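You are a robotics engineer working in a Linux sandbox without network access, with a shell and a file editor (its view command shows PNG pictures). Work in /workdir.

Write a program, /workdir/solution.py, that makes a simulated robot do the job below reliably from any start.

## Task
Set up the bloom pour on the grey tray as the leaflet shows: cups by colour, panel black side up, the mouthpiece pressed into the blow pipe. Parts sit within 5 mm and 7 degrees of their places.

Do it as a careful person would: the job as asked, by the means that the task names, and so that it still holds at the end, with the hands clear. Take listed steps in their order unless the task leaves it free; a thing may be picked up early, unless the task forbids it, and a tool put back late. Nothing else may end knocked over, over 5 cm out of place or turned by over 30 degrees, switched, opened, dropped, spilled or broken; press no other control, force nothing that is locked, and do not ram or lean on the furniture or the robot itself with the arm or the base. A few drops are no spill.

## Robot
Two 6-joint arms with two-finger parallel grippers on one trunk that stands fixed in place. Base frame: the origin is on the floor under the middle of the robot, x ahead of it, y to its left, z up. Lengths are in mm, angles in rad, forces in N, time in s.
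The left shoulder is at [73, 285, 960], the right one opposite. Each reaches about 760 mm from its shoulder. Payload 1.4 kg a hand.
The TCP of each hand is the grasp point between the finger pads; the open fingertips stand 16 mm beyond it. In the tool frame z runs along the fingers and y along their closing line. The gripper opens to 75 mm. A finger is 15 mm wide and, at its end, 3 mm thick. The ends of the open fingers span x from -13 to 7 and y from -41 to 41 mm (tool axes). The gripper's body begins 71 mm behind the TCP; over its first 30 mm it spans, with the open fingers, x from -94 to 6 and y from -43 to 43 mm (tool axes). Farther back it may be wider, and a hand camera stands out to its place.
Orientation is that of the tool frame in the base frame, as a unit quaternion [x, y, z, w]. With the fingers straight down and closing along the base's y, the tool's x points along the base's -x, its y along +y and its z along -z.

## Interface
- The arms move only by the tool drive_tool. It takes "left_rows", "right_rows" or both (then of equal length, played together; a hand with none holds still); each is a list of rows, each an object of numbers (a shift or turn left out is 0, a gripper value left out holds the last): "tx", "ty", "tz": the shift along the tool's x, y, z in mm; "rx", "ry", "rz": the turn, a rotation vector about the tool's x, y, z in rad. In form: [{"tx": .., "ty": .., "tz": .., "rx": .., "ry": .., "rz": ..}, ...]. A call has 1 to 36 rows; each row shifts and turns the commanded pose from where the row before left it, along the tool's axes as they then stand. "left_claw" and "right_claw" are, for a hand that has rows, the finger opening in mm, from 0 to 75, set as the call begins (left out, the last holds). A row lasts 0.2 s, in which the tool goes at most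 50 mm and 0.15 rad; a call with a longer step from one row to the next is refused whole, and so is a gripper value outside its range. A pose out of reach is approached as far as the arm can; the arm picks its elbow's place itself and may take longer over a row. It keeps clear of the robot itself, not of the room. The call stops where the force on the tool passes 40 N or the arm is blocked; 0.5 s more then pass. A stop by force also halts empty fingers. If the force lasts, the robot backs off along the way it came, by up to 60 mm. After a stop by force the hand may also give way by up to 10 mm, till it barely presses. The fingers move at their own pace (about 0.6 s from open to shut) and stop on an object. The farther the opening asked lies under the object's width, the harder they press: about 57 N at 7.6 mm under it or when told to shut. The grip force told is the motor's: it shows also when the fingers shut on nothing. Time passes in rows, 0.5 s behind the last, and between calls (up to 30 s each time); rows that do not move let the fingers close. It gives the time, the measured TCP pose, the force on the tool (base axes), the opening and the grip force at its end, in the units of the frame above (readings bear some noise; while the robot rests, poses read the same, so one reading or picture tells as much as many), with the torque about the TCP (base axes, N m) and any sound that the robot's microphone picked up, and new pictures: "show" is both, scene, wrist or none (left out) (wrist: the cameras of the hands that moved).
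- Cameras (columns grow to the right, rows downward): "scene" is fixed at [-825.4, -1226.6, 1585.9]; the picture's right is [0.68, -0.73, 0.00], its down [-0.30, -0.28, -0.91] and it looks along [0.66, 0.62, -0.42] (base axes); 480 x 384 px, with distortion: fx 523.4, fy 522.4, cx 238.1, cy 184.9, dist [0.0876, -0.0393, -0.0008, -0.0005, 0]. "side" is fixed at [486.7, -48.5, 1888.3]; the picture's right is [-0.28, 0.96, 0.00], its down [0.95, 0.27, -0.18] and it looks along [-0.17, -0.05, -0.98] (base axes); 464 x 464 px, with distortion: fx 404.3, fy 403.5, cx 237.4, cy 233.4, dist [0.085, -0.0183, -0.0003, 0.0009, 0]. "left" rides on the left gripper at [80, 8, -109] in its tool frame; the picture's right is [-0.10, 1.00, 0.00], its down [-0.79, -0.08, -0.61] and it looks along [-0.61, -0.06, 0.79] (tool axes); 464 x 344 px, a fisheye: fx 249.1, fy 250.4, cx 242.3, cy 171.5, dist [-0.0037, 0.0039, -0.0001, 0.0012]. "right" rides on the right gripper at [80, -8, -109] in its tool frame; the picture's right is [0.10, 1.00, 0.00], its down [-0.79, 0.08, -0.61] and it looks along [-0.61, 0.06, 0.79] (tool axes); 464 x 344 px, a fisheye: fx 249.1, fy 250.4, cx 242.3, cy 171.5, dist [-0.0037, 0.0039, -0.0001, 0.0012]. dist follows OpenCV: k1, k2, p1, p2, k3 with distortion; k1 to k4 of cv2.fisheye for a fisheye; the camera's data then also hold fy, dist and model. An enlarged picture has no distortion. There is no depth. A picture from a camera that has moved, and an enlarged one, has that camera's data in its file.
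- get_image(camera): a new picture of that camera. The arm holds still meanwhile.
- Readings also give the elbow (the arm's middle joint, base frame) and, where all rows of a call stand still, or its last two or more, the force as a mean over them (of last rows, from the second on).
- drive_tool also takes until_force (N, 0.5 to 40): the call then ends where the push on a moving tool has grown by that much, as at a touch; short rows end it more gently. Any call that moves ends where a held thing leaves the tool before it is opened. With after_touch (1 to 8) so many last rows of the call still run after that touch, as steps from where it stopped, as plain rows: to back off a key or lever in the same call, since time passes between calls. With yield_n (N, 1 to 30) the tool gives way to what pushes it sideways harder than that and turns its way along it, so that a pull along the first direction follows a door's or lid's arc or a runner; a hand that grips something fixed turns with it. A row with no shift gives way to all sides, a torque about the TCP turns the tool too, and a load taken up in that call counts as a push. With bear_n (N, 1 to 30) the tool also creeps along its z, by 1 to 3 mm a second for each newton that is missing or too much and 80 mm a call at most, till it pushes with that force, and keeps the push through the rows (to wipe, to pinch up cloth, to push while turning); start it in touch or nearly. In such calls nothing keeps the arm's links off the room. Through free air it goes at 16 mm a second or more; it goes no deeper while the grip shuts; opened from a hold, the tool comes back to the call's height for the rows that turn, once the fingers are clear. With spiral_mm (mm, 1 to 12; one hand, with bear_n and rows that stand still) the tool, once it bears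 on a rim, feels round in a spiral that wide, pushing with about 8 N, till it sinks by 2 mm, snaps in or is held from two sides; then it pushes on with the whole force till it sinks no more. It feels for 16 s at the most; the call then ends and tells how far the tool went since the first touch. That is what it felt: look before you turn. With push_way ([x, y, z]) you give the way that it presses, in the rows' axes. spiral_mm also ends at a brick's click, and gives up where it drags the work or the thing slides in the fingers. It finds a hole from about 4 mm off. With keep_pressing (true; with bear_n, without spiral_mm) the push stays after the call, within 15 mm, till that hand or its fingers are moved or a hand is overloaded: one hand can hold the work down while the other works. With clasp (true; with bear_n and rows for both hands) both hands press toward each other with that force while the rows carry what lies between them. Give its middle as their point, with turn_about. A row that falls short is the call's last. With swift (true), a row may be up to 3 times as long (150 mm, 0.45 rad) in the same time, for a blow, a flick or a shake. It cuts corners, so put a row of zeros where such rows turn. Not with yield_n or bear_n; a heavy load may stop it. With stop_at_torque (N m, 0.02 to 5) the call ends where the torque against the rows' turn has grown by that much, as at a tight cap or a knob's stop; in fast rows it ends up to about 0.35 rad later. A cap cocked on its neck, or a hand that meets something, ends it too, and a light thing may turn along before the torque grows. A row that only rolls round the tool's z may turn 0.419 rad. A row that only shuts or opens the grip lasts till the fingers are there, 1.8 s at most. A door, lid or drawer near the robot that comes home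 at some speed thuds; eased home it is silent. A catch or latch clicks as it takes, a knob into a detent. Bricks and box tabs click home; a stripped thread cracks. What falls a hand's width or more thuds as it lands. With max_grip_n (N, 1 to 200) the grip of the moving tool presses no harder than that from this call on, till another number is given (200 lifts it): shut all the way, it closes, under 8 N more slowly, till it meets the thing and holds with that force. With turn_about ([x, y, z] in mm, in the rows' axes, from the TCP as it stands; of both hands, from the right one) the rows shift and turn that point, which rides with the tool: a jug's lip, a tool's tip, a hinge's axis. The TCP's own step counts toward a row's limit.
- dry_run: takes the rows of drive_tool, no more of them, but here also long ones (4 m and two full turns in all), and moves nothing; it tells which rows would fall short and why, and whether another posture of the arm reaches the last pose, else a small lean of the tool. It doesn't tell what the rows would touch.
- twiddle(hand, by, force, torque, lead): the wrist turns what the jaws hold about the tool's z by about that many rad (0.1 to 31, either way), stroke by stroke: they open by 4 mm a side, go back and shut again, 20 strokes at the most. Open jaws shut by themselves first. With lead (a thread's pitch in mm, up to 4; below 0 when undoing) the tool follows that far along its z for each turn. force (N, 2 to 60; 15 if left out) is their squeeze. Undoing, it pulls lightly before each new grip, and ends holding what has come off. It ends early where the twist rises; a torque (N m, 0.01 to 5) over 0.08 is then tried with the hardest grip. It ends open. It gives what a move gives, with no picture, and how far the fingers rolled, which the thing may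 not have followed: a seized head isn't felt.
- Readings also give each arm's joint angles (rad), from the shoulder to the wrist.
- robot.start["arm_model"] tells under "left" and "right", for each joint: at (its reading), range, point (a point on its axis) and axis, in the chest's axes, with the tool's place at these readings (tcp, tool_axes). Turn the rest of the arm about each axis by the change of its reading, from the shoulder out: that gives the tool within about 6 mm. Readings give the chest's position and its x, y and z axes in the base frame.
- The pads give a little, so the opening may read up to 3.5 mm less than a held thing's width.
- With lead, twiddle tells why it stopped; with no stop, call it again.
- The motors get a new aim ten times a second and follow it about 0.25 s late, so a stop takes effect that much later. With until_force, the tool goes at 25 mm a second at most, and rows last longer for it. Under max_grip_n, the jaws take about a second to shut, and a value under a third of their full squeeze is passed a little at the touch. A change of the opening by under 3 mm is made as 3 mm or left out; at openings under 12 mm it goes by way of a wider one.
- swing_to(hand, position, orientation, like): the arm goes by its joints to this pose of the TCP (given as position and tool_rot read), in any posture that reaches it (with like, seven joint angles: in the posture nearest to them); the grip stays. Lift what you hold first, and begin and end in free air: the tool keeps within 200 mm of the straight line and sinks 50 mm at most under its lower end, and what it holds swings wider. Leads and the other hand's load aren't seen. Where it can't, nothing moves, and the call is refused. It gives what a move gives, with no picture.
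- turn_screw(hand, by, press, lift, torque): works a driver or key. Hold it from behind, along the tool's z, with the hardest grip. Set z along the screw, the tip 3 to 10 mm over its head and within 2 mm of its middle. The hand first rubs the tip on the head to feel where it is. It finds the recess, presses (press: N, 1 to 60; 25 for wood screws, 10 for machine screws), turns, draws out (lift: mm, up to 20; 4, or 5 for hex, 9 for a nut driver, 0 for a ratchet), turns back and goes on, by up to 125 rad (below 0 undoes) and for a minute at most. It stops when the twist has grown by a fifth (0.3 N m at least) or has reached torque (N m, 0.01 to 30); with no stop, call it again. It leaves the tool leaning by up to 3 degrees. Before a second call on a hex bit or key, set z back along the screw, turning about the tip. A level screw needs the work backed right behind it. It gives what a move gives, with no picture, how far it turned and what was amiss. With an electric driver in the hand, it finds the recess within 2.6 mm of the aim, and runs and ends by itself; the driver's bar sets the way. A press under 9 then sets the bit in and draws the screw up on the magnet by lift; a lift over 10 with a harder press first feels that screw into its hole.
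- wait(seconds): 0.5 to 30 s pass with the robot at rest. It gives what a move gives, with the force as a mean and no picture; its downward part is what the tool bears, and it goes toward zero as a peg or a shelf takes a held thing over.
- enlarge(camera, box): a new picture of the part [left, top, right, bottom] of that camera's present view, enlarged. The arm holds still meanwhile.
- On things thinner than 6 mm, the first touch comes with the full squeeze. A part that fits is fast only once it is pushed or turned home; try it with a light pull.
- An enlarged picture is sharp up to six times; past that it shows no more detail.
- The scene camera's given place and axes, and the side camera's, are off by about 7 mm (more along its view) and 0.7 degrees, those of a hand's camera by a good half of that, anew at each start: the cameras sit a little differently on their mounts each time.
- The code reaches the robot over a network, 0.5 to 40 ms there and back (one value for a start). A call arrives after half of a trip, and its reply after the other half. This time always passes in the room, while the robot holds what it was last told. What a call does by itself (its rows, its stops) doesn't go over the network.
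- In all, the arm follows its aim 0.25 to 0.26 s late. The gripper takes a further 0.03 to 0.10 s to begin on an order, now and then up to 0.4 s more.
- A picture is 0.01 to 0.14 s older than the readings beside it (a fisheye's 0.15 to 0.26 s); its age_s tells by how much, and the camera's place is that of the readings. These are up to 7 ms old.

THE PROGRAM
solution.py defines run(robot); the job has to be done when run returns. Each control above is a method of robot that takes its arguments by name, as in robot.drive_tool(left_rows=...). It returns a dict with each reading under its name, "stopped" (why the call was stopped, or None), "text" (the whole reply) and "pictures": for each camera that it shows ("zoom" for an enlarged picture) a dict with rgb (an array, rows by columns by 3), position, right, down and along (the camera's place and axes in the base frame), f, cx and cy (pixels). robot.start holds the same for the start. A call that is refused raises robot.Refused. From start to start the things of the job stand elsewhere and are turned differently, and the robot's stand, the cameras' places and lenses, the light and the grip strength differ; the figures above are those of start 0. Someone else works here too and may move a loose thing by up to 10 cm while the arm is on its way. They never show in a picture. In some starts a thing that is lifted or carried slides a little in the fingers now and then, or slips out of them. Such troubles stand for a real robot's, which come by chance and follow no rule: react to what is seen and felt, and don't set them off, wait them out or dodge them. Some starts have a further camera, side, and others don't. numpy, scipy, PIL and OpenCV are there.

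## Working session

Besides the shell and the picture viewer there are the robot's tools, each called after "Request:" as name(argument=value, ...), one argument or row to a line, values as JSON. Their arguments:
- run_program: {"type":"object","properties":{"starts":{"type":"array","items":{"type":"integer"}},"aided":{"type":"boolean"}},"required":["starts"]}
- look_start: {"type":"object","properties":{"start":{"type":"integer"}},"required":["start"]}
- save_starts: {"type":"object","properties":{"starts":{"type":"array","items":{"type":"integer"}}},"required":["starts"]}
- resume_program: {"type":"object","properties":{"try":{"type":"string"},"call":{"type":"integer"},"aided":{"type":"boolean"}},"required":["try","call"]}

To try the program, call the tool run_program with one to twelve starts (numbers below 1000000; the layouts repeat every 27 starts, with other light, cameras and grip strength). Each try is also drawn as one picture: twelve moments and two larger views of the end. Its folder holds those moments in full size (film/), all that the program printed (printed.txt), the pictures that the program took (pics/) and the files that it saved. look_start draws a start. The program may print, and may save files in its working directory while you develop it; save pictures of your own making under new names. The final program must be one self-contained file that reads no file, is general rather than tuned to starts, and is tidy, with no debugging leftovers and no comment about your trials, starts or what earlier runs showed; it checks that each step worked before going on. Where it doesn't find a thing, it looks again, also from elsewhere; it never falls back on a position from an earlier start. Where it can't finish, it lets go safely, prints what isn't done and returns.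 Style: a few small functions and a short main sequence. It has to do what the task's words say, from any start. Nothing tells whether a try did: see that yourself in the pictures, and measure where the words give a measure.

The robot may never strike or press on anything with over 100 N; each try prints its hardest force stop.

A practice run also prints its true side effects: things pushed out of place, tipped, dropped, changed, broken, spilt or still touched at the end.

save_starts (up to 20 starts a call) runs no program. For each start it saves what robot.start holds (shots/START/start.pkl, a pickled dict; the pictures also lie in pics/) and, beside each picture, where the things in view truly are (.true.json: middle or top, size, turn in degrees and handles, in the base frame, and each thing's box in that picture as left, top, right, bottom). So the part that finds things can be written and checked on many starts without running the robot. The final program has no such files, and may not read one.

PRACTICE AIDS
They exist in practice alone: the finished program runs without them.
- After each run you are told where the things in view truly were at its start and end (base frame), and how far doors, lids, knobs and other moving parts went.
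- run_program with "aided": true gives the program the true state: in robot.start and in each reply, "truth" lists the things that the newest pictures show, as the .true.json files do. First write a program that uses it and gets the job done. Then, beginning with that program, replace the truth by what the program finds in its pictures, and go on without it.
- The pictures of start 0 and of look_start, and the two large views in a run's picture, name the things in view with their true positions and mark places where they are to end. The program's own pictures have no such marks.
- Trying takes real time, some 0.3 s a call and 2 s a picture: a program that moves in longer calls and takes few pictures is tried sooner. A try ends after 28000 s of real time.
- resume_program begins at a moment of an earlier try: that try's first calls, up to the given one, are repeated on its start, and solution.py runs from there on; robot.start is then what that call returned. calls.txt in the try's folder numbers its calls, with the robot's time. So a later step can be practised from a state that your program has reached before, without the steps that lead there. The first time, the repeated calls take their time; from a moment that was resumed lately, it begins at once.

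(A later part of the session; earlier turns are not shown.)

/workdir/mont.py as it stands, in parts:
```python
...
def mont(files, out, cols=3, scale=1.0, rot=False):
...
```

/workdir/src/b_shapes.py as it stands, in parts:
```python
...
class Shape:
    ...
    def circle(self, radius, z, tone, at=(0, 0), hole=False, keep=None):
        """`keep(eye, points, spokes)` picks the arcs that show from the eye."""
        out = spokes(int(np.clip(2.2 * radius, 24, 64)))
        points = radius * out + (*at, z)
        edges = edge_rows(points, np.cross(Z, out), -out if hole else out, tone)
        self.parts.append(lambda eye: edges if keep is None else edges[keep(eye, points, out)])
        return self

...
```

```bash
cd /workdir && cat exp_base.py mont.py && cat an6.py
```

```text
LOG=[];MOV=[]
class Arm:
    def __init__(s,robot,h):
        s.r,s.h=robot,h; s.last=robot.start; s.cp,s.cR=fk(h,s.q()); s.cp=np.array(s.last[h+'_position'])
    def q(s): return canon(s.h,s.last[s.h+'_joint angles'])
    def play(s,poses,claw=None,**kw):
        rows=[];q0=ik(s.h,s.cp,s.cR)
        for p,R in poses:
            assert margin(ik(s.h,p,R))>0.0,(p,R)
            rows.append(dict(zip(('tx','ty','tz','rx','ry','rz'),map(float,[*(s.cR.T@(p-s.cp)),*Rot.from_matrix(s.cR.T@R).as_rotvec()])))); s.cp,s.cR=p,R
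        if claw is not None: kw[s.h+'_claw']=claw
        for k in range(0,len(rows),36):
            s.last=s.r.drive_tool(**{s.h+'_rows':rows[k:k+36]},**kw)
            if s.last['stopped']:
                print('STOP',s.last['stopped']); s.cp,s.cR=fk(s.h,s.q()); break
        MOV.append((s.h,q0,ik(s.h,s.cp,s.cR),s.q(),np.array(s.last[s.h+'_position']),s.last[s.h+'_force'],len(rows)))
        return s.last
    def go(s,p,R=None,step=35,hold=1,**kw):
        R=s.cR if R is None else R; p=np.array(p,float)
        w=Rot.from_matrix(s.cR.T@R).as_rotvec(); d=p-s.cp
        n=int(max(1,np.ceil(np.linalg.norm(d)/step),np.ceil(np.linalg.norm(w)/0.12)))
        return s.play([(s.cp+d*k/n,s.cR@Rot.from_rotvec(w*k/n).as_matrix()) for k in list(range(1,n+1))+[n]*hold],**kw)
    def goq(s,q,hold=1,**kw):
        q0=ik(s.h,s.cp,s.cR); n=int(max(1,np.ceil(np.abs(q-q0).sum()/0.1),np.ceil(np.abs(q-q0)[:3].sum()/0.06)))
        return s.play([fk(s.h,q0+(q-q0)*k/n) for k in list(range(1,n+1))+[n]*hold],**kw)
    def shot(s,tag='',box=None):
        r=s.r.get_image(camera=s.h) if box is None else s.r.enlarge(camera=s.h,box=box)
        LOG.append(dict(tag=tag,hand=s.h,pic=list(r['pictures'].values())[0],read={k:v for k,v in s.last.items() if k not in('pictures',)},qc=ik(s.h,s.cp,s.cR),mov=len(MOV)))
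        return r
def save(robot): pickle.dump((LOG,MOV,robot.start.get('truth')),open('log.pkl','wb'))
import sys, cv2, numpy as np
def mont(files, out, cols=3, scale=1.0, rot=False):
    ims=[cv2.imread(f) if isinstance(f,str) else f for f in files]
    if rot: ims=[i[::-1,::-1].copy() for i in ims]
    ims=[cv2.resize(i,None,fx=scale,fy=scale,interpolation=cv2.INTER_CUBIC) for i in ims]
    h=max(i.shape[0] for i in ims); w=max(i.shape[1] for i in ims)
    rows=(len(ims)+cols-1)//cols
    M=np.zeros((rows*h,cols*w,3),np.uint8)
    for k,i in enumerate(ims):
        M[k//cols*h:k//cols*h+i.shape[0],k%cols*w:k%cols*w+i.shape[1]]=i
        if isinstance(files[k],str):
            p=files[k].split('/')
            cv2.putText(M,(p[1][-9:]+' ' if len(p)>2 else '')+p[-1][:-4],(k%cols*w+3,k//cols*h+13),0,0.45,(0,255,0),1)
    cv2.imwrite(out,M)
if __name__=='__main__':
    mont(sys.argv[4:],sys.argv[1],int(sys.argv[2]),abs(float(sys.argv[3])),float(sys.argv[3])<0)
import pickle
from lib import *
np.set_printoptions(precision=2, suppress=True, linewidth=200)
out=pickle.load(open('poses.pkl','rb'))
def T(p,R): t=shift(p); t[:3,:3]=R; return t
LAG=np.array([.62,.09,.09,.17,.2,.26])
def model(q,lead,e,base,mount):
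    q=q-lead*(LAG+e[...,33:39])
    up,fo,wr,tool=link_frames(q)
    off=e[...,:6]+e[...,17:23]*(q-[0,.7,1.2,1.2,0,0])
    off[...,3]+=e[...,23]*np.cross(wr[...,:3,1],tool[...,:3,2])[...,2]
    off[...,4]+=e[...,24]*np.cross(wr[...,:3,0],tool[...,:3,2])[...,2]
    up,fo,wr,tool=link_frames(q+off)
    tool[...,:3,3]+=up[...,:3,2]*e[...,15:16]+fo[...,:3,2]*e[...,16:17]+wr[...,:3,2]*e[...,39:40]+up[...,:3,1]*e[...,40:41]
    tool=base@shift(e[...,6:9])@turn(0,e[...,25])@turn(1,e[...,26])@tool
    return tool@moved_by(e[...,9:15])@mount@moved_by(e[...,27:33])
def run(sig):
    E=[]
    for (s,h),V in out.items():
        V=[v for v in V if v['n']>200 and v['rms']<0.3]
        base=shift([60,300 if h=='left' else -300,960]); e=np.zeros(41); C=np.diag(sig**2)
        for k,v in enumerate(V):
            rd=base@forward(v['q']); rd[:3,3]=v['tp']; mount=inverse(rd)@T(v['p0'],v['R0']); q=backward(inverse(base)@rd)
            e[27:33]=0;C[27:33]=0;C[:,27:33]=0;C[27:33,27:33]=np.diag(sig[27:33]**2)
            z=T(v['p'],v['R'])@inverse(mount)
            for it in range(2):
                e1=e if it==0 else en
                m=model(q,v['qc']-q,np.vstack([e1,e1+1e-5*np.eye(41)]),base,mount)@inverse(mount)
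                J=step_between(m[0],m[1:]).T/1e-5; r=step_between(m[0],z)
                if it==0 and k>=8: E.append(r)
                en=e+C@J.T@np.linalg.solve(J@C@J.T+doubt(.3,.06),r+J@(e1-e))
            C=C-C@J.T@np.linalg.solve(J@C@J.T+doubt(.3,.06),J@C); e=en
        if VERB: print(s,h,(e*np.where(sig<.5,1000,1)).round(0))
    return np.std(E,0)*[1,1,1,57,57,57]
S=np.r_[.01,.03,.03,.045,.035,.035,20,20,20,6,6,6,.006,.006,.006,3,3,[.012]*6,.01,.01,.005,.005,.4,.4,.4,.0015,.0015,.0015,[.05]*6,2,2]
VERB=1;print(run(S));VERB=0
for nm,ix in dict(len=[15,16],scale=range(17,23),sag=[23,24],tilt=[25,26],lag=range(33,39),wl=[39,40],camrot=[12,13,14]).items():
    s=S.copy(); s[list(ix)]=1e-9; print(nm,run(s))
```

```bash
cd /workdir && cat edge0.py vis0.py | head -220; cat shots/0/pics/*right.true.json | head -c 3000; ls shots/0/pics
```

```text
from vis0 import *
np.set_printoptions(precision=2, suppress=True, linewidth=200)
def circ(c,r,z,n=48):
    a=np.arange(n)*2*np.pi/n; u=np.stack([np.cos(a),np.sin(a),0*a],1)
    return np.array([c[0],c[1],z])+r*u, np.cross([0,0,1],u), u
def search(v,P,T,tone,w,img=None):
    """returns px points, normals, offsets grid, scores"""
    u=v.proj(P); t=v.proj(P+0.2*T)-u; t/=np.linalg.norm(t,axis=1,keepdims=True)+1e-9
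    n=np.stack([t[:,1],-t[:,0]],1)*-1
    s=np.arange(-w-1,w+1.01,0.5)
    if not hasattr(v,'img'): v.img=cv2.GaussianBlur(v.rgb.astype(np.float32),(0,0),0.7)
    prof=0
    for k in (-1,0,1):
        q=(u[:,None]+k*t[:,None]+s[None,:,None]*n[:,None]).astype(np.float32)
        prof=prof+cv2.remap(v.img,q[...,0],q[...,1],cv2.INTER_CUBIC,borderMode=cv2.BORDER_REPLICATE)/3
    g=prof[:,2:]-prof[:,:-2]
    sc=np.where(np.abs(tone).sum(1)[:,None]>0,-(g*tone[:,None]).sum(2),np.linalg.norm(g,axis=2)/1.73)
    H,W=v.rgb.shape[:2]
    ok=(u>3).all(1)&(u[:,0]<W-4)&(u[:,1]<H-4)
    return u,n,s[1:-1],sc*ok[:,None]
def pick(s,sc,sig,th=4):
    pk=(sc[:,1:-1]>=sc[:,:-2])&(sc[:,1:-1]>sc[:,2:])&(sc[:,1:-1]>th)
    m=np.where(pk,np.sqrt(np.maximum(sc[:,1:-1],0))*np.exp(-0.5*(s[1:-1]/sig)**2),0)
    k=m.argmax(1)+1; i=np.arange(len(k))
    a,b,c=sc[i,k-1],sc[i,k],sc[i,k+1]
    d=s[k]+0.25*(a-c)/np.minimum(a-2*b+c,-1e-6)
    return np.where(m.max(1)>0,d,0),np.where(m.max(1)>0,b,0)
def tone(c):
    c=np.array(c,float); return c/np.abs(c).sum()*(1.6 if abs(c.sum())<0.5*np.abs(c).sum() else 1)
TONES=dict(yellow=(.5,.5,-1),pink=(.7,-1,0),purple=(0,-1,.7),white=(1,1,1),black=(-1,-1,-1),teal=(-1,.2,.2),none=(0,0,0))
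D0=dict(rx=112,ry=64,ro=28,ri=24,rb=21.5,rh=15,tx=35,ty=130,to=22,ti=17,tb=15,th=15,sx=35,sy=-130,so=15,si=8,sh=40,d1=6,d2=-84,dy=55,dt=30,db=35,dh=8,fl=3,hx=150,hy=165,rim=8)
def tray(D,C):
    out=[]
    def add(P,T,ok,tn,name): out.append((P,T,ok&np.ones(len(P),bool),np.tile(tone(TONES[tn]) if tn!='none' else np.zeros(3),(len(P),1)),[name]*len(P)))
    def thru(P,c,r,z):
        Q=P+(C-P)*((z-P[:,2])/(C[2]-P[:,2]))[:,None]; return np.linalg.norm(Q[:,:2]-c,axis=1)-r
    def ring(c,ro,ri,rb,h,col,nm):
        P,T,u=circ(c,ro,h); add(P,T,((C-P)*u).sum(1)<0,col,nm+'o')
        P,T,u=circ(c,ro,D['fl']); add(P,T,((C-P)*u).sum(1)>0,col,nm+'ob')
        P,T,u=circ(c,ri,h); add(P,-T,thru(P,c,rb,D['fl'])<0,col,nm+'i')
        if nm!='s':
            P,T,u=circ(c,rb,D['fl']); add(P,-T,thru(P,c,ri,h)<-1,col,nm+'ib')
    for k,col in enumerate(('yellow','pink','purple','white','black')): ring(np.array([D['rx'],(k-2)*D['ry']]),D['ro'],D['ri'],D['rb'],D['rh'],col,'r')
    ring(np.array([D['tx'],D['ty']]),D['to'],D['ti'],D['tb'],D['th'],'teal','t')
    c=np.array([D['sx'],D['sy']])
    P,T,u=circ(c,D['so'],D['sh']); add(P,T,True,'white','so')
    P,T,u=circ(c,D['si'],D['sh'],24); add(P,-T,True,'white','si')
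    for c in ((D['d1'],0),(D['d2'],D['dy']),(D['d2'],-D['dy'])):
        P,T,u=circ(c,D['dt'],D['dh']); add(P,T,True,'white','dt')
    P,T,ok,tn,nm=[np.concatenate(x) for x in zip(*out)]
    return P,T,ok,tn,nm
def moved(v,x):
    w=object.__new__(View); w.__dict__=dict(v.__dict__); w.R=Rot.from_rotvec(x[3:6]/200).as_matrix()@v.R; w.p=v.p+x[:3]; return w
def coarse(v,P,T,tn,rng=40):
    img=cv2.GaussianBlur(v.rgb.astype(np.float32),(0,0),1.2*max(1,v.f[0]/400))
    gx=cv2.Sobel(img,-1,1,0)/8; gy=cv2.Sobel(img,-1,0,1)/8; H,W=img.shape[:2]
    best=(-1,)
    st=max(1.5,v.f[0]/200)
    sh=np.stack(np.meshgrid(*[np.arange(-rng,rng+1,st)]*2),-1).reshape(-1,2)
    for roll in (-6,-3,0,3,6):
        w=moved(v,np.r_[0,0,0,v.R[:,2]*np.radians(roll)*200])
        u=w.proj(P); t=w.proj(P+0.2*T)-u; t/=np.linalg.norm(t,axis=1,keepdims=True); n=np.stack([-t[:,1],t[:,0]],1)
        q=(u[None]+sh[:,None]).astype(np.float32)
        g=cv2.remap(gx,q[...,0],q[...,1],0)*n[None,:,0,None]+cv2.remap(gy,q[...,0],q[...,1],0)*n[None,:,1,None]
        sc=np.tanh(-(g*tn).sum(2)/8).sum(1); k=sc.argmax()
        if sc[k]>best[0]: best=(sc[k],w,sh[k],u)
    _,w,d,u=best
    ok=(u>0).all(1)&(u<[W,H]).all(1)
    a=w.ray(u[ok]+d); b=w.ray(u[ok])
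    w.R=Rot.align_vectors(b,a)[0].as_matrix()@w.R
    return w,best[0]
def draw(v,P,ok=None,k=2,col=(255,0,0),im=None):
    if im is None: im=cv2.resize(v.rgb,None,fx=k,fy=k,interpolation=cv2.INTER_CUBIC)
    for q in (v.proj(P if ok is None else P[ok])+.5)*k-.5:
        if abs(q).max()<1e4: cv2.circle(im,(int(q[0]*8),int(q[1]*8)),8,col,-1,cv2.LINE_AA,3)
    return im
def fitcam(v,D,sigs=(5,3,2,1.5,1,1)):
    for sig in sigs:
        sig*=max(1,v.f[0]/500)
        P,T,ok,tn,nm=tray(D,v.p); P,T,tn=P[ok],T[ok],tn[ok]
        u,n,s,sc=search(v,P,T,tn,int(2.5*sig)+1); d,b=pick(s,sc,sig)
        J=np.stack([((moved(v,e*0.01).proj(P)-u)*n).sum(1)/0.01 for e in np.eye(6)],1)
        x=np.zeros(6)
        for _ in range(4):
            w=(b>0)/(1+((d-J@x)/(0.5*sig))**2)**2
            x=np.linalg.solve(J.T@(J*w[:,None])+1e-3*np.eye(6),J.T@(w*d))
        v=moved(v,x)
    return v,w.sum(),np.sqrt((w*(d-J@x)**2).sum()/max(w.sum(),1))
import numpy as np, cv2
from scipy.spatial.transform import Rotation as Rot
class View:
    def __init__(s,pic):
        s.pic=pic; s.rgb=pic['rgb']; s.p=np.array(pic['position'],float)
        s.R=Rot.from_matrix(np.array([pic['right'],pic['down'],pic['along']]).T).as_matrix()
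        s.f=np.array([pic['f'],pic.get('fy',pic['f'])]); s.c=np.array([pic['cx'],pic['cy']])
        s.model=pic.get('model'); s.k=pic.get('dist')
    def lens(s,C):
        x,y,z=C[...,0],C[...,1],C[...,2]
        if s.model=='fisheye':
            r=np.hypot(x,y)+1e-9; t=np.arctan2(r,z); t2=t*t; k=s.k
            g=t*(1+t2*(k[0]+t2*(k[1]+t2*(k[2]+t2*k[3]))))/r
            u=np.stack([x*g,y*g],-1)
        else:
            z=np.maximum(z,1e-3); x=x/z;y=y/z
            if s.model=='radial':
                k=s.k; r2=x*x+y*y; g=1+r2*(k[0]+r2*(k[1]+r2*k[4]))
                x,y=x*g+2*k[2]*x*y+k[3]*(r2+2*x*x),y*g+k[2]*(r2+2*y*y)+2*k[3]*x*y
            u=np.stack([x,y],-1)
        return u*s.f+s.c
    def proj(s,P): return s.lens((np.asarray(P,float)-s.p)@s.R)
    def ray(s,u):
        n=(np.asarray(u,float)-s.c)/s.f
        if s.model=='fisheye':
            r=np.linalg.norm(n,axis=-1,keepdims=True)+1e-9; t=r.copy();k=s.k
            for _ in range(5): t2=t*t; t=r/(1+t2*(k[0]+t2*(k[1]+t2*(k[2]+t2*k[3]))))
            C=np.concatenate([n/r*np.sin(t),np.cos(t)],-1)
        else: C=np.concatenate([n,np.ones_like(n[...,:1])],-1)
        return C@s.R.T
    def hit(s,u,z):
        d=s.ray(u); return s.p+d*((z-s.p[2])/d[...,2:3])
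    def warp(s,o,a,b,n,m):
        j,i=np.meshgrid(np.arange(m),np.arange(n))
        u=s.proj(np.array(o)+i[...,None]*np.array(a)+j[...,None]*np.array(b)).astype(np.float32)
        return cv2.remap(s.rgb,u[...,0],u[...,1],cv2.INTER_CUBIC)
    def top(s,x1,y1,x0,y0,z,k): return s.warp([x1,y1,z],[-1/k,0,0],[0,-1/k,0],int((x1-x0)*k),int((y1-y0)*k))
def grid(im,x1,y1,k,step=50):
    im=np.ascontiguousarray(im)
    for x in range(int(x1//step)*step,int(x1-im.shape[0]/k),-step):
        r=int((x1-x)*k); cv2.line(im,(0,r),(12,r),(255,0,0),1); cv2.putText(im,str(x),(14,r+4),0,0.4,(255,255,0),1)
        for y in range(int(y1//step)*step,int(y1-im.shape[1]/k),-step):
            c=int((y1-y)*k); cv2.drawMarker(im,(c,r),(0,255,0),0,7,1); cv2.putText(im,str(y),(c-10,12),0,0.4,(255,255,0),1)
    return im
{"time_s": 0.0, "things": [{"name": "stand pot", "centre": [472.0, 236.0, 759.0], "size": [95.0, 95.0, 61.0], "yaw": -101.0, "tilt": 0, "foot_top_z": [729.0, 790.0], "box": [468, 201, 498, 237]}, {"name": "stand pot", "centre": [442.0, 362.0, 759.0], "size": [95.0, 95.0, 61.0], "yaw": 180.0, "tilt": 0, "foot_top_z": [729.0, 790.0], "box": [490, 194, 515, 227]}, {"name": "primed oval panel", "centre": [267.0, 302.0, 787.0], "size": [220.0, 150.0, 6.0], "yaw": -90.0, "tilt": 0, "foot_top_z": [784.0, 790.0], "box": [514, 160, 526, 194]}, {"name": "mixing stick", "centre": [483.0, -195.0, 794.0], "size": [18.0, 2.0, 130.0], "yaw": 0.0, "tilt": 1, "foot_top_z": [729.0, 859.0], "box": [390, 222, 423, 269]}, {"name": "lidded black paint cup", "centre": [292.0, -308.0, 754.0], "size": [50.0, 50.0, 50.0], "yaw": -90.0, "tilt": 0, "foot_top_z": [729.0, 779.0], "box": [380, 127, 417, 166]}, {"name": "lidded white paint cup", "centre": [220.0, -404.0, 754.0], "size": [50.0, 50.0, 50.0], "yaw":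 -76.0, "tilt": 0, "foot_top_z": [729.0, 779.0], "box": [344, 71, 392, 116]}, {"name": "stand pot", "centre": [387.0, -300.0, 759.0], "size": [95.0, 95.0, 61.0], "yaw": -80.0, "tilt": 0, "foot_top_z": [729.0, 790.0], "box": [350, 161, 401, 216]}, {"name": "lidded pink paint cup", "centre": [217.0, -308.0, 754.0], "size": [50.0, 50.0, 50.0], "yaw": -90.0, "tilt": 0, "foot_top_z": [729.0, 779.0], "box": [394, 84, 436, 126]}, {"name": "mixing stick", "centre": [483.0, -318.0, 794.0], "size": [18.0, 2.0, 130.0], "yaw": 0.0, "tilt": 1, "foot_top_z": [729.0, 859.0]}, {"name": "mixing stick", "centre": [483.0, -236.0, 794.0], "size": [18.0, 2.0, 130.0], "yaw": 0.0, "tilt": 1, "foot_top_z": [729.0, 859.0], "box": [376, 222, 408, 271]}, {"name": "lidded yellow paint cup", "centre": [217.0, -228.0, 754.0], "size": [50.0, 50.0, 50.0], "yaw": -90.0, "tilt": 0, "foot_top_z": [729.0, 779.0], "box": [428, 96, 464, 135]}, {"name": "mixing stick", "centre": [483.0, -359.0, 794.0], "size": [18.0, 2.0, 130.0], "yaw": 0.0, "tilt": 1, "foot_top_z": [729.0, 859.0]}, {"name": "lidded purple paint cup", "centre": [292.0, -228.0, 754.0], "size": [50.0, 50.0, 50.0], "yaw": -90.0, "tilt": 0, "foot_top_z": [729.0, 779.0], "box": [414, 134, 445, 169]}, {"name": "activator bottle", "centre": [326.0, -403.0, 771.0], "size": [28.0, 28.0, 84.0], "yaw": -24.0, "tilt": 0, "foot_top_z": [729.0, 813.0], "box": [330, 140, 361, 180]}, {"name": "short blow pipe", "centre": [377.0, -395.0, 802.0], "size": [23.0, 23.0, 146.0], "yaw": 180.0, "tilt": 0, "foot_top_z": [729.0, 875.0], "box": [337, 181, 354, 202]}, {"name": "mixing stick", "centre": [483.0, -277.0, 794.0], "size": [18.0, 2.0, 130.0], "yaw": 0.0, "tilt": 1, "foot_top_z": [729.0, 859.0], "box": [378, 253, 390, 270]}]}000_left.json
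000_left.png
000_left.true.json
000_right.json
000_right.png
000_right.true.json
000_scene.json
000_scene.png
000_scene.true.json
000_side.json
000_side.png
000_side.true.json
```

View /workdir/start0/pics/000_side.png

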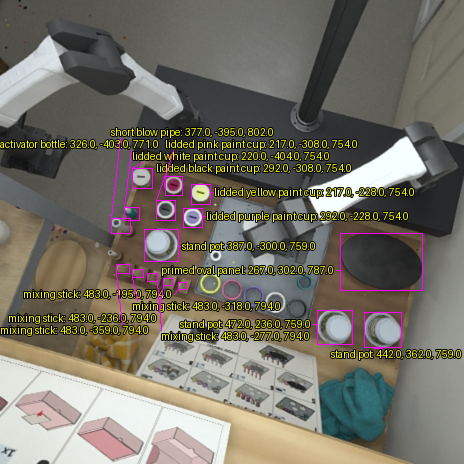

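View /workdir/start0/pics/000_scene.png

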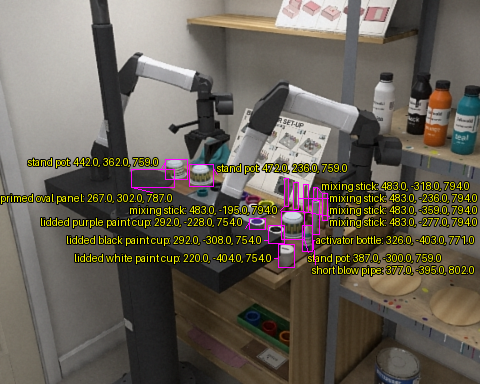

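```bash
cd /workdir && ls v | head -100; python -c "
import pickle
L=pickle.load(open('runs/005_start0/log.pkl','rb'))
print(type(L),len(L))
LOG=L[0] if isinstance(L,tuple) else L
for i,l in enumerate(LOG): print(i,l['tag'],l.get('hand'),l['pic']['rgb'].shape,round(l['pic']['f']))
"
```

```text
a.png
b.png
<class 'list'> 79
0 side side (464, 464, 3) 2471
1 side side (464, 464, 3) 2468
2 side side (464, 464, 3) 2465
3 side side (464, 464, 3) 2465
4 side side (464, 464, 3) 2468
5 side side (464, 464, 3) 2476
6 side side (464, 464, 3) 2486
7 side side (464, 464, 3) 2468
8 side side (464, 464, 3) 2465
9 side side (464, 464, 3) 2468
10 side side (464, 464, 3) 2468
11 side side (464, 464, 3) 2473
12 side side (464, 464, 3) 2478
13 side side (464, 464, 3) 2489
14 side side (464, 464, 3) 2473
15 side side (464, 464, 3) 2471
16 side side (464, 464, 3) 2471
17 side side (464, 464, 3) 2473
18 side side (464, 464, 3) 2481
19 side side (464, 464, 3) 2486
20 side side (464, 464, 3) 2494
21 tray right (344, 464, 3) 249
22 trayz right (464, 464, 3) 367
23 tray right (344, 464, 3) 249
24 tray right (344, 464, 3) 249
25 trayz right (464, 464, 3) 317
26 tray right (344, 464, 3) 249
27 tray right (344, 464, 3) 249
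28 trayz right (464, 464, 3) 401
29 tray right (344, 464, 3) 249
30 tray right (344, 464, 3) 249
31 trayz right (464, 464, 3) 401
32 tray right (344, 464, 3) 249
33 tray right (344, 464, 3) 249
34 trayz right (464, 464, 3) 446
35 tray right (344, 464, 3) 249
36 tray right (344, 464, 3) 249
37 trayz right (464, 464, 3) 353
38 tray right (344, 464, 3) 249
39 tray right (344, 464, 3) 249
40 trayz right (464, 464, 3) 406
41 tray right (344, 464, 3) 249
42 tray right (344, 464, 3) 249
43 trayz right (464, 464, 3) 392
44 tray right (344, 464, 3) 249
45 tray right (344, 464, 3) 249
46 trayz right (464, 464, 3) 378
47 tray right (344, 464, 3) 249
48 tray right (344, 464, 3) 249
49 trayz right (464, 464, 3) 406
50 tray right (344, 464, 3) 249
51 tray right (344, 464, 3) 249
52 trayz right (464, 464, 3) 436
53 tray right (344, 464, 3) 249
54 tray right (344, 464, 3) 249
55 trayz right (464, 464, 3) 383
56 tray right (344, 464, 3) 249
57 leaf right (344, 464, 3) 249
58 leafz right (464, 464, 3) 1137
59 leafz right (464, 464, 3) 995
60 leafz right (464, 464, 3) 1731
61 leaf right (344, 464, 3) 249
62 leafz right (464, 464, 3) 432
63 tray left (344, 464, 3) 249
64 tray left (344, 464, 3) 249
65 tray left (344, 464, 3) 249
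66 tray left (344, 464, 3) 249
67 tray left (344, 464, 3) 249
68 tray left (344, 464, 3) 249
69 tray left (344, 464, 3) 249
70 tray left (344, 464, 3) 249
71 tray left (344, 464, 3) 249
72 tray left (344, 464, 3) 249
73 tray left (344, 464, 3) 249
74 tray left (344, 464, 3) 249
75 tray left (344, 464, 3) 249
76 tray left (344, 464, 3) 249
77 tray left (344, 464, 3) 249
78 tray left (344, 464, 3) 249
```

```bash
cd /workdir && python -c "
import pickle,cv2
from mont import mont
L=pickle.load(open('runs/005_start0/log.pkl','rb'))
mont([L[i]['pic']['rgb'][::-1,::-1,::-1].copy() for i in (58,59,60,62)],'v/a.png',2,1.5)
"
```

```text
(no output)
```

View /workdir/v/a.png

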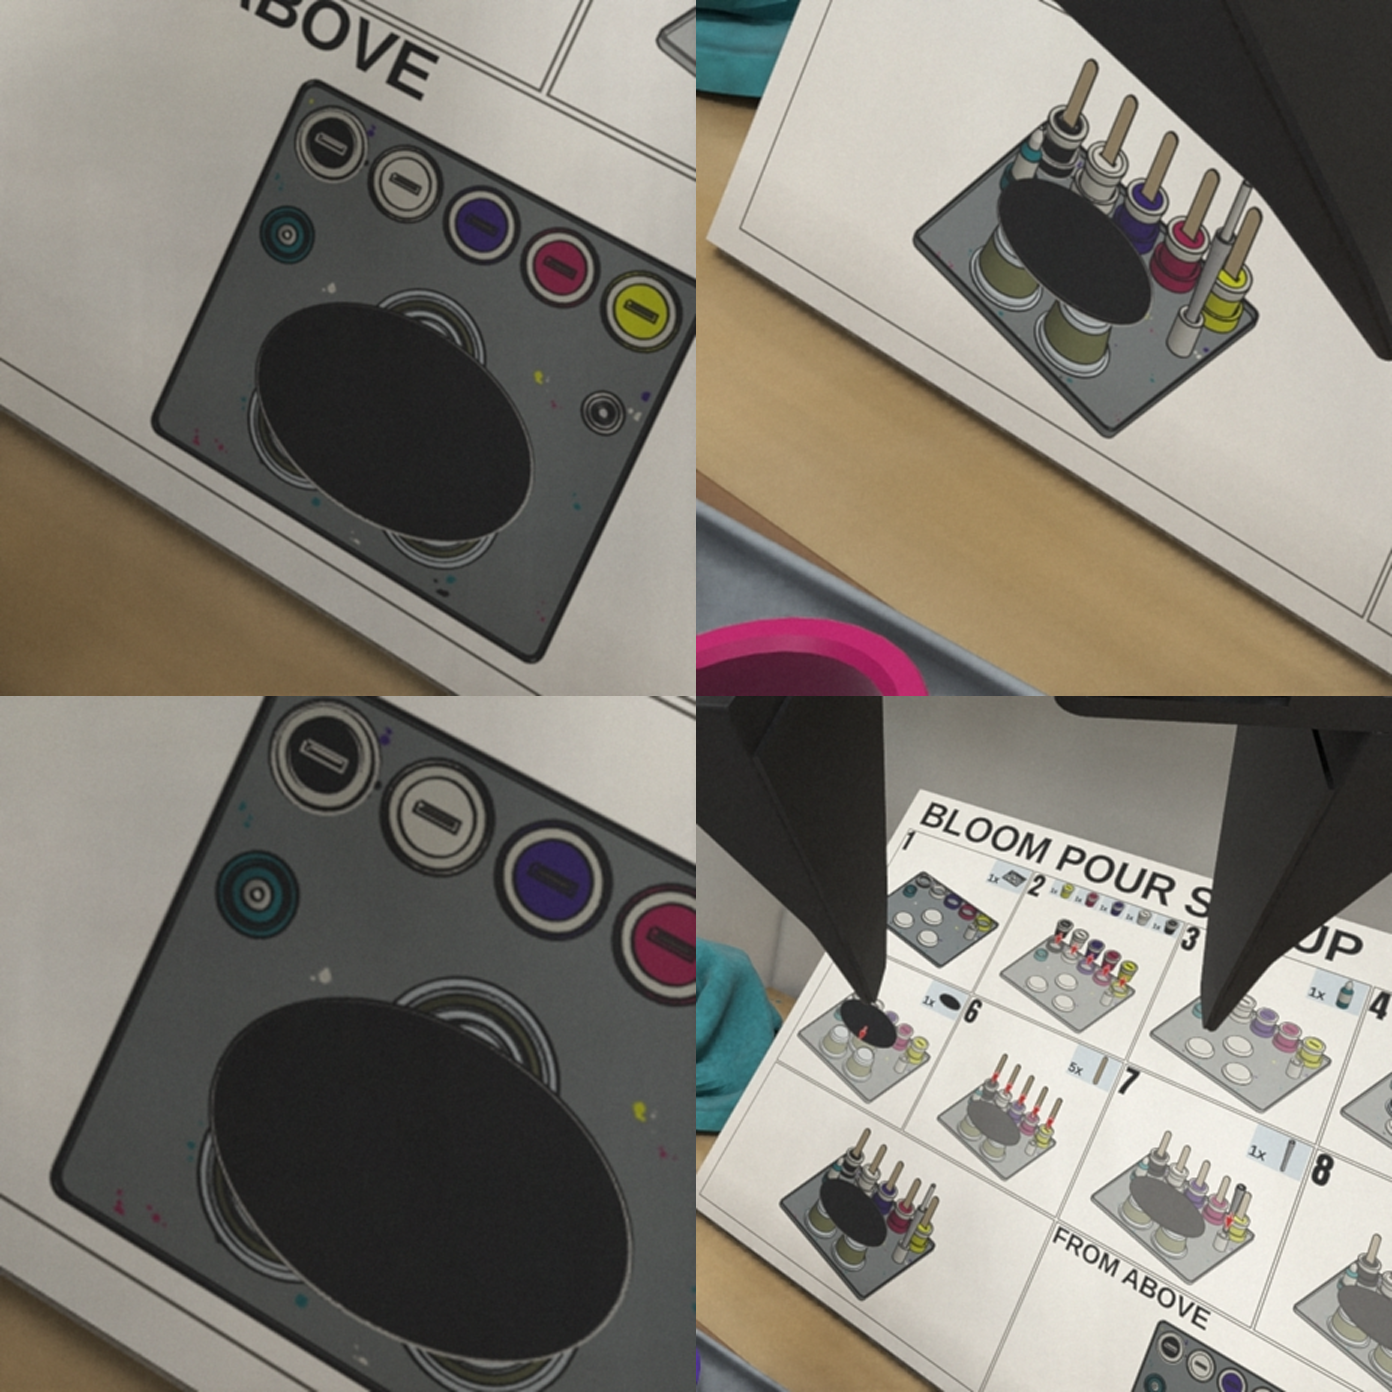

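```bash
cd /workdir && cat > lf.py <<'E'
import pickle,cv2,numpy as np
L=pickle.load(open('runs/005_start0/log.pkl','rb'))
im=cv2.resize(L[58]['pic']['rgb'][::-1,::-1,::-1].copy(),None,fx=1.5,fy=1.5,interpolation=cv2.INTER_CUBIC)
src=np.float32([(332,144),(405,184),(482,224),(560,267),(641,311),(287,235),(603,412),(148,427),(539,667)])
T=np.float32([(112,128),(112,64),(112,0),(112,-64),(112,-128),(34,130),(34,-134),(-150,165),(-150,-165)])
k=2.5
dst=np.stack([(180-T[:,1])*k,(170-T[:,0])*k],1)
H,_=cv2.findHomography(src,dst)
print((cv2.perspectiveTransform(src[None],H)[0]-dst)/k)
o=cv2.warpPerspective(im,H,(900,850),flags=cv2.INTER_CUBIC)
o=np.clip(o*1.5,0,255).astype(np.uint8)
def P(x,y): return (int((180-y)*k*8),int((170-x)*k*8))
for c in [(4,0),(-85.2,54.8),(-85.2,-54.8)]: cv2.circle(o,P(*c),int(47.5*k*8),(0,255,0),1,cv2.LINE_AA,3)
cv2.ellipse(o,P(-55,0),(int(110*k*8),int(75*k*8)),0,0,360,(0,0,255),1,cv2.LINE_AA,3)
cv2.rectangle(o,P(150,165),P(-150,-165),(255,0,0),1,cv2.LINE_AA,3)
cv2.imwrite('v/a.png',o)
E
python lf.py
```

```text
[[ 0.30864868 -0.23458862]
 [-0.32871094  0.23170166]
 [-0.03319092 -0.7488098 ]
 [-0.00515137 -0.08659057]
 [ 0.37912598  0.15866089]
 [ 0.22507629  0.5461792 ]
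 [-0.683252    0.42824706]
 [-0.20418549 -0.09870605]
 [ 0.3416504  -0.19609375]]
```

View /workdir/v/a.png

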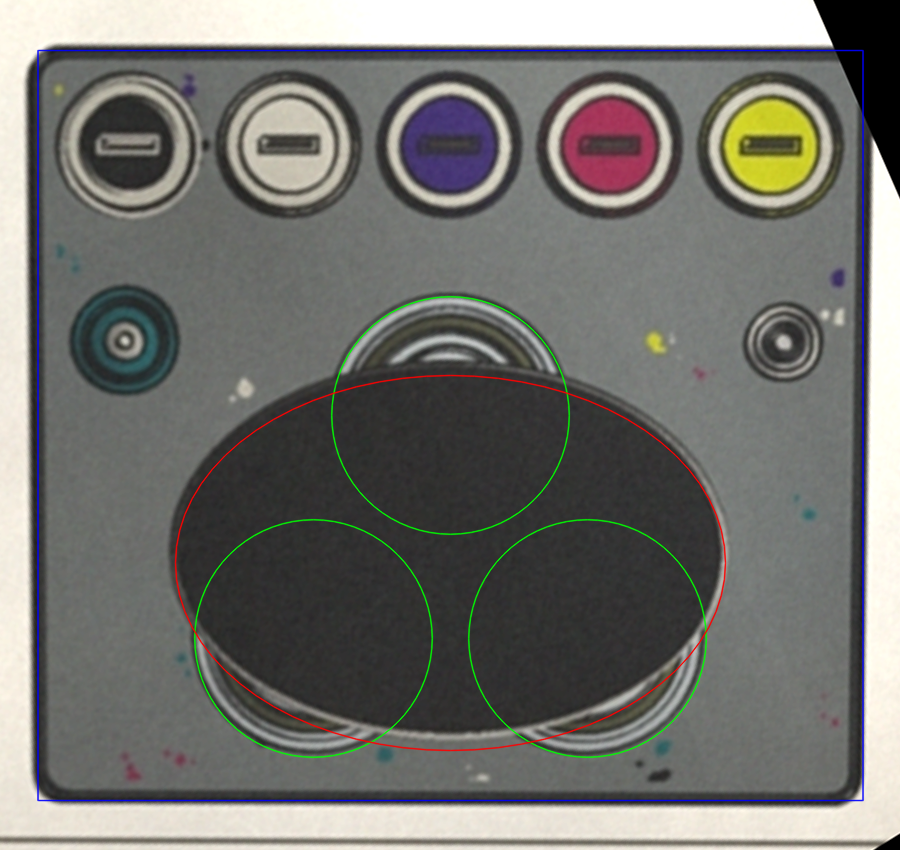

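```bash
cd /workdir && python - <<'E'
import pickle,numpy as np,glob
np.set_printoptions(precision=1,suppress=True,linewidth=200)
for s in range(20):
    d=pickle.load(open(f'shots/{s}/start.pkl','rb'))
    print(s,d['left_position'],d['right_position'],d['left_tool_rot'],list(d['pictures']),d['chest position'])
print({k:v for k,v in d['pictures']['left'].items() if k!='rgb'})
L,M,T=pickle.load(open('runs/008_start0/log.pkl','rb'))
print(len(L),len(M),[l['tag'] for l in L])
for m in M[:140]:
    print(m[0][0],m[6],(m[2]-m[1])*1000,(m[2]-m[3])*1000)
E
```

```text
0 [273.0, 15.7, 946.1] [236.9, -594.1, 945.6] [0.007, 1.0, -0.002, 0.005] ['scene', 'right', 'left', 'side'] [0.0, 0.1, 960.0]
1 [293.7, 161.7, 988.8] [267.6, -462.6, 977.4] [0.003, 1.0, 0.003, 0.004] ['scene', 'right', 'left', 'side'] [0.0, -0.2, 959.9]
2 [324.7, 65.1, 947.1] [222.0, -501.9, 1015.6] [0.007, 1.0, -0.007, 0.0] ['scene', 'right', 'left', 'side'] [-0.1, 0.1, 960.0]
3 [266.0, 51.6, 946.5] [323.3, -310.1, 990.0] [0.005, 1.0, -0.008, -0.001] ['scene', 'right', 'left', 'side'] [0.1, 0.1, 960.1]
4 [304.3, 140.5, 989.9] [296.5, -151.8, 1019.0] [0.004, 1.0, 0.003, 0.006] ['scene', 'right', 'left', 'side'] [-0.3, 0.0, 960.0]
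5 [269.7, 48.1, 946.0] [265.8, -291.6, 1003.8] [0.005, 1.0, 0.002, 0.008] ['scene', 'right', 'left', 'side'] [0.0, 0.1, 960.0]
6 [321.5, 81.8, 946.0] [250.3, -478.8, 972.5] [0.007, 1.0, -0.007, 0.001] ['scene', 'right', 'left', 'side'] [0.0, -0.1, 960.1]
7 [270.1, 45.2, 946.3] [309.1, -244.8, 996.4] [0.004, 1.0, 0.0, 0.006] ['scene', 'right', 'left', 'side'] [-0.0, -0.1, 960.0]
8 [261.2, 74.6, 1008.6] [249.6, -480.7, 989.5] [0.004, 1.0, -0.008, 0.0] ['scene', 'right', 'left', 'side'] [-0.1, 0.2, 960.3]
9 [271.1, 31.9, 945.6] [229.5, -497.4, 989.7] [0.006, 1.0, -0.001, 0.004] ['scene', 'right', 'left', 'side'] [-0.1, -0.0, 959.8]
10 [267.4, 40.4, 946.8] [197.5, -514.5, 965.6] [0.006, 1.0, -0.008, -0.002] ['scene', 'right', 'left', 'side'] [0.1, 0.0, 959.9]
11 [273.0, 0.5, 946.5] [195.6, -512.4, 958.4] [0.005, 1.0, -0.003, 0.004] ['scene', 'right', 'left', 'side'] [-0.2, -0.0, 960.1]
12 [271.7, 26.7, 946.8] [205.1, -519.5, 992.6] [0.005, 1.0, -0.002, 0.006] ['scene', 'right', 'left', 'side'] [0.1, -0.1, 960.0]
13 [272.1, 32.2, 946.1] [342.4, -285.2, 968.6] [0.006, 1.0, -0.001, 0.007] ['scene', 'right', 'left', 'side'] [-0.2, -0.1, 959.8]
14 [359.4, 160.2, 945.1] [266.7, -461.1, 974.2] [0.005, 1.0, 0.008, -0.004] ['scene', 'right', 'left', 'side'] [-0.1, -0.1, 960.0]
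15 [271.3, 32.8, 945.6] [321.4, -326.3, 1021.0] [0.006, 1.0, 0.001, 0.006] ['scene', 'right', 'left', 'side'] [0.1, 0.2, 959.9]
16 [364.7, 144.8, 945.4] [302.3, -139.9, 999.1] [0.006, 1.0, -0.005, 0.0] ['scene', 'right', 'left', 'side'] [-0.0, -0.0, 960.1]
17 [324.5, 86.0, 944.5] [228.5, -499.2, 1014.1] [0.004, 1.0, 0.003, 0.005] ['scene', 'right', 'left', 'side'] [0.0, 0.2, 960.0]
18 [272.1, 18.2, 946.4] [309.4, -243.6, 1014.6] [0.006, 1.0, -0.002, 0.006] ['scene', 'right', 'left', 'side'] [-0.0, 0.0, 960.0]
19 [323.3, 71.3, 946.5] [313.6, -237.8, 988.8] [0.005, 1.0, 0.008, -0.003] ['scene', 'right', 'left', 'side'] [0.0, 0.1, 960.0]
{'position': array([ 244.1,   78.8, 1056.4]), 'right': array([0.1, 1. , 0. ]), 'down': array([ 0.8, -0.1,  0.6]), 'along': array([ 0.6, -0.1, -0.8]), 'f': 249.1, 'cx': 242.3, 'cy': 171.5, 'fy': 250.4, 'dist': array([-0.,  0., -0.,  0.]), 'model': 'fisheye', 'age_s': 0.185}
82 84 ['j0', 'j0', 'j0', 'j0', 'j0', 'j0', 'j0', 'j0', 'j0', 'j0', 'j0', 'j0', 'j0', 'j0', 'j0', 'j0', 'j0', 'j0', 'j0', 'j1', 'j1', 'j1', 'j1', 'j1', 'j1', 'j1', 'j1', 'j1', 'j1', 'j1', 'j1', 'j1', 'j1', 'j1', 'j1', 'j1', 'j1', 'j1', 'j3', 'j3', 'j3', 'j3', 'j3', 'j3', 'j3', 'j3', 'j3', 'j3', 'j3', 'j3', 'j3', 'j3', 'j3', 'j3', 'j3', 'j3', 'j3', 'j4', 'j4', 'j4', 'j4', 'j4', 'j4', 'j4', 'j4', 'j4', 'j4', 'j4', 'j4', 'j4', 'j4', 'j4', 'j4', 'j4', 'j4', 'j4', 'f', 'f', 'f', 'f', 'f', 'f']
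l 9 [ 760.5 -494.8  454.4   49.     5.2  746.5] [  5.4 -10.1   9.4  14.2  12.2  22.4]
r 8 [ 549.1 -585.9  501.6   75.9  -10.2  538.1] [  1.3 -17.6  15.8  11.4  -2.2  15.3]
r 5 [ 452.3  136.5 -117.4  -19.1   -0.   452.3] [  3.6  15.9 -21.6  -2.8   8.8  15.6]
r 34 [ 607.6  701.2 -597.2 -190.1   14.1   83.4] [  4.2  19.1 -19.8  -4.9  10.9  10. ]
r 3 [16. -0.  0. -0. -0. -0.] [  6.2  19.1 -19.8   1.1  11.9  10. ]
r 3 [-4.  0.  0.  0.  0.  0.] [  2.2  19.1 -19.8   1.1  11.9  10. ]
r 3 [-4.  0. -0.  0. -0. -0.] [ -1.8  19.1 -18.8   1.1  11.9  10. ]
r 3 [-4.  0.  0.  0. -0. -0.] [ -2.8  19.1 -18.8   1.1  10.9   7. ]
r 3 [-4.  0.  0.  0.  0.  0.] [ -4.8  19.1 -18.8   1.1  10.9   7. ]
r 3 [-4. -0.  0. -0. -0. -0.] [ -5.8  19.1 -18.8   1.1  10.9   7. ]
r 3 [-4.  0. -0.  0. -0. -0.] [ -5.8  19.1 -18.8   1.1  10.9   7. ]
r 3 [-4. -0.  0. -0.  0.  0.] [ -4.8  19.1 -18.8   1.1  10.9   7. ]
r 3 [-4.  0.  0.  0.  0.  0.] [ -4.8  19.1 -18.8   1.1  10.9   8. ]
r 3 [-4.  0.  0.  0. -0. -0.] [ -5.8  19.1 -18.8   1.1  10.9   7. ]
r 3 [4. 0. 0. 0. 0. 0.] [ -1.8  19.1 -16.8   1.1  10.9   8. ]
r 3 [ 4.  0.  0.  0. -0. -0.] [  0.2  17.1 -16.8   1.1  10.9   7. ]
r 3 [ 4.  0. -0.  0. -0. -0.] [  1.2  17.1 -16.8   1.1  10.9   7. ]
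r 3 [ 4. -0.  0. -0.  0.  0.] [  5.2  17.1 -16.8   1.1  10.9   7. ]
r 3 [ 4.  0. -0.  0.  0.  0.] [  5.2  17.1 -16.8   1.1  10.9   7. ]
r 3 [ 4.  0.  0.  0. -0. -0.] [  6.2  17.1 -14.8   1.1  10.9   7. ]
r 3 [4. 0. 0. 0. 0. 0.] [  6.2  17.1 -14.8   1.1  10.9   7. ]
r 3 [ 4. -0.  0. -0.  0.  0.] [  3.2  17.1 -14.8   1.1  10.9   5. ]
r 3 [ 4.  0.  0.  0. -0. -0.] [  4.2  17.1 -14.8   1.1  10.9   5. ]
r 3 [ 0. 36. -0.  0. -0.  0.] [  2.2  25.1 -16.8   2.1  10.9   5. ]
r 3 [ 0. -9.  0. -0.  0.  0.] [  2.2  16.1 -13.8   1.1  10.9   7. ]
r 3 [ 0. -9.  0.  0. -0.  0.] [  2.2   7.1 -11.8   1.1  10.9   7. ]
r 3 [ 0. -9.  0. -0. -0. -0.] [ 2.2 -1.9 -9.8  1.1 10.9  7. ]
r 3 [-0. -9. -0.  0. -0. -0.] [ 2.2 -8.9 -9.8  1.1 10.9  7. ]
r 3 [ 0. -9.  0.  0.  0.  0.] [  2.2 -17.9  -7.8  -0.9  10.9   7. ]
r 3 [ 0. -9.  0. -0.  0.  0.] [  2.2 -26.9  -7.8  -0.9  10.9   5. ]
r 3 [ 0. -9.  0. -0.  0. -0.] [  0.2 -21.9  -6.8  -0.9   6.9   5. ]
r 3 [ 0. -9. -0.  0.  0. -0.] [  2.2 -27.9  -6.8  -0.9   6.9   5. ]
r 3 [ 0. -9.  0. -0. -0. -0.] [  2.2 -25.9  -6.8  -0.9   6.9   5. ]
r 3 [ 0.  9. -0.  0.  0.  0.] [  0.2 -16.9  -6.8   1.1   6.9   5. ]
r 3 [ 0.  9.  0. -0. -0.  0.] [ 0.2 -7.9 -6.8  2.1  6.9  5. ]
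r 3 [-0.  9. -0.  0. -0.  0.] [ 0.2 -0.9 -7.8  4.1  6.9  5. ]
r 3 [ 0.  9.  0.  0. -0. -0.] [ 0.2  8.1 -7.8  4.1  6.9  5. ]
r 3 [-0.  9.  0. -0. -0. -0.] [ 0.2 17.1 -7.8  4.1  6.9  5. ]
r 3 [ 0.  9.  0. -0.  0.  0.] [ 0.2 26.1 -9.8  4.1  6.9  5. ]
r 3 [ 0.  9. -0.  0.  0.  0.] [ 0.2 30.1 -9.8  4.1  6.9  5. ]
r 3 [ 0.  9. -0. -0.  0. -0.] [ -0.8  21.1 -11.8   4.1   6.9   5. ]
r 3 [-0.  9. -0.  0. -0. -0.] [  0.2  22.1 -11.8   4.1   6.9   5. ]
r 3 [ 0. -0.  0. 28.  0.  0.] [  0.2  22.1 -11.8   8.1   6.9   7. ]
r 3 [ 0. -0. -0. -7.  0.  0.] [ 0.2 22.1 -9.8  2.1  6.9  5. ]
r 3 [ 0.  0.  0. -7.  0. -0.] [  0.2  20.1 -11.8  -4.9   6.9   5. ]
r 3 [-0.  0. -0. -7. -0. -0.] [ 0.2 20.1 -9.8 -7.9  6.9  5. ]
r 3 [ 0.  0.  0. -7. -0. -0.] [ 0.2 20.1 -9.8 -2.9  6.9  5. ]
r 3 [ 0. -0.  0. -7.  0. -0.] [ 0.2 20.1 -9.8 -5.9  6.9  5. ]
r 3 [ 0.  0. -0. -7.  0.  0.] [  0.2  20.1  -9.8 -11.9   6.9   5. ]
r 3 [ 0. -0. -0. -7.  0.  0.] [ 0.2 18.1 -9.8 -7.9  6.9  5. ]
r 3 [ 0.  0. -0. -7.  0. -0.] [ 0.2 18.1 -9.8 -2.9  4.9  5. ]
r 3 [-0. -0.  0. -7. -0.  0.] [-0.8 17.1 -9.8 -7.9  4.9  3. ]
r 3 [ 0.  0. -0.  7.  0. -0.] [ 0.2 17.1 -7.8 -0.9  4.9  3. ]
r 3 [ 0. -0.  0.  7. -0.  0.] [-0.8 17.1 -7.8  6.1  4.9  5. ]
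r 3 [-0.  0.  0.  7.  0. -0.] [-0.8 17.1 -7.8 11.1  4.9  5. ]
r 3 [ 0. -0.  0.  7. -0. -0.] [-0.8 17.1 -9.8  7.1  4.9  5. ]
r 3 [ 0.  0. -0.  7.  0.  0.] [-0.8 17.1 -7.8 14.1  4.9  5. ]
r 3 [ 0. -0.  0.  7.  0.  0.] [-0.8 17.1 -7.8 13.1  4.9  5. ]
r 3 [ 0. -0.  0.  7.  0.  0.] [-0.8 15.1 -7.8 13.1  4.9  5. ]
r 3 [ 0.  0. -0.  7. -0.  0.] [-0.8 15.1 -7.8  9.1  4.9  5. ]
r 3 [-0.  0.  0.  7. -0. -0.] [-0.8 15.1 -7.8  8.1  4.9  5. ]
r 3 [ 0.  0.  0.  0. 28. -0.] [-0.8 15.1 -7.8  6.1  8.9  5. ]
r 3 [ 0.  0.  0.  0. -7.  0.] [ 0.2 15.1 -7.8  8.1  3.9  5. ]
r 3 [ 0.  0.  0.  0. -7.  0.] [-0.8 15.1 -7.8  8.1 -3.1  5. ]
r 3 [ 0.  0. -0.  0. -7. -0.] [-0.8 15.1 -7.8  8.1 -8.1  5. ]
r 3 [ 0. -0.  0. -0. -7.  0.] [ 0.2 15.1 -7.8  8.1 -8.1  5. ]
r 3 [ 0.  0.  0.  0. -7.  0.] [ -0.8  15.1  -7.8   8.1 -10.1   5. ]
r 3 [ 0.  0.  0.  0. -7. -0.] [  0.2  15.1  -7.8   8.1 -10.1   5. ]
r 3 [ 0.  0.  0.  0. -7. -0.] [  0.2  15.1  -7.8   8.1 -10.1   5. ]
r 3 [ 0.  0. -0.  0. -7.  0.] [  0.2  15.1  -7.8   8.1 -10.1   5. ]
r 3 [ 0. -0.  0. -0. -7.  0.] [  0.2  15.1  -7.8   8.1 -12.1   5. ]
r 3 [ 0.  0. -0.  0.  7.  0.] [ 0.2 15.1 -7.8  8.1 -5.1  5. ]
r 3 [ 0. -0.  0. -0.  7. -0.] [ 0.2 15.1 -7.8  8.1 -0.1  5. ]
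r 3 [0. 0. 0. 0. 7. 0.] [-0.8 15.1 -7.8  8.1  4.9  5. ]
r 3 [0. 0. 0. 0. 7. 0.] [ 0.2 15.1 -7.8  8.1 11.9  5. ]
r 3 [ 0.  0.  0.  0.  7. -0.] [ 0.2 15.1 -7.8  8.1 11.9  5. ]
r 3 [ 0.  0. -0.  0.  7. -0.] [ 0.2 15.1 -9.8  2.1 11.9  5. ]
r 3 [ 0. -0.  0. -0.  7.  0.] [ 0.2 15.1 -7.8  2.1 13.9  5. ]
r 3 [ 0.  0.  0.  0.  7. -0.] [-0.8 13.1 -7.8  2.1 13.9  5. ]
r 3 [ 0.  0.  0.  0.  7. -0.] [ 0.2 13.1 -7.8  2.1 10.9  5. ]
r 8 [  98.4 -106.2  142.9   69.4  -65.9  114. ] [  4.6 -23.1  13.1   3.5 -12.   14. ]
r 5 [0. 0. 0. 0. 0. 0.] [  4.6 -23.1  11.1   3.5 -12.   14. ]
r 5 [0. 0. 0. 0. 0. 0.] [  4.6 -20.1   6.1   3.5 -12.   11. ]
r 5 [0. 0. 0. 0. 0. 0.] [  4.6 -20.1   6.1   3.5 -12.    7. ]
```

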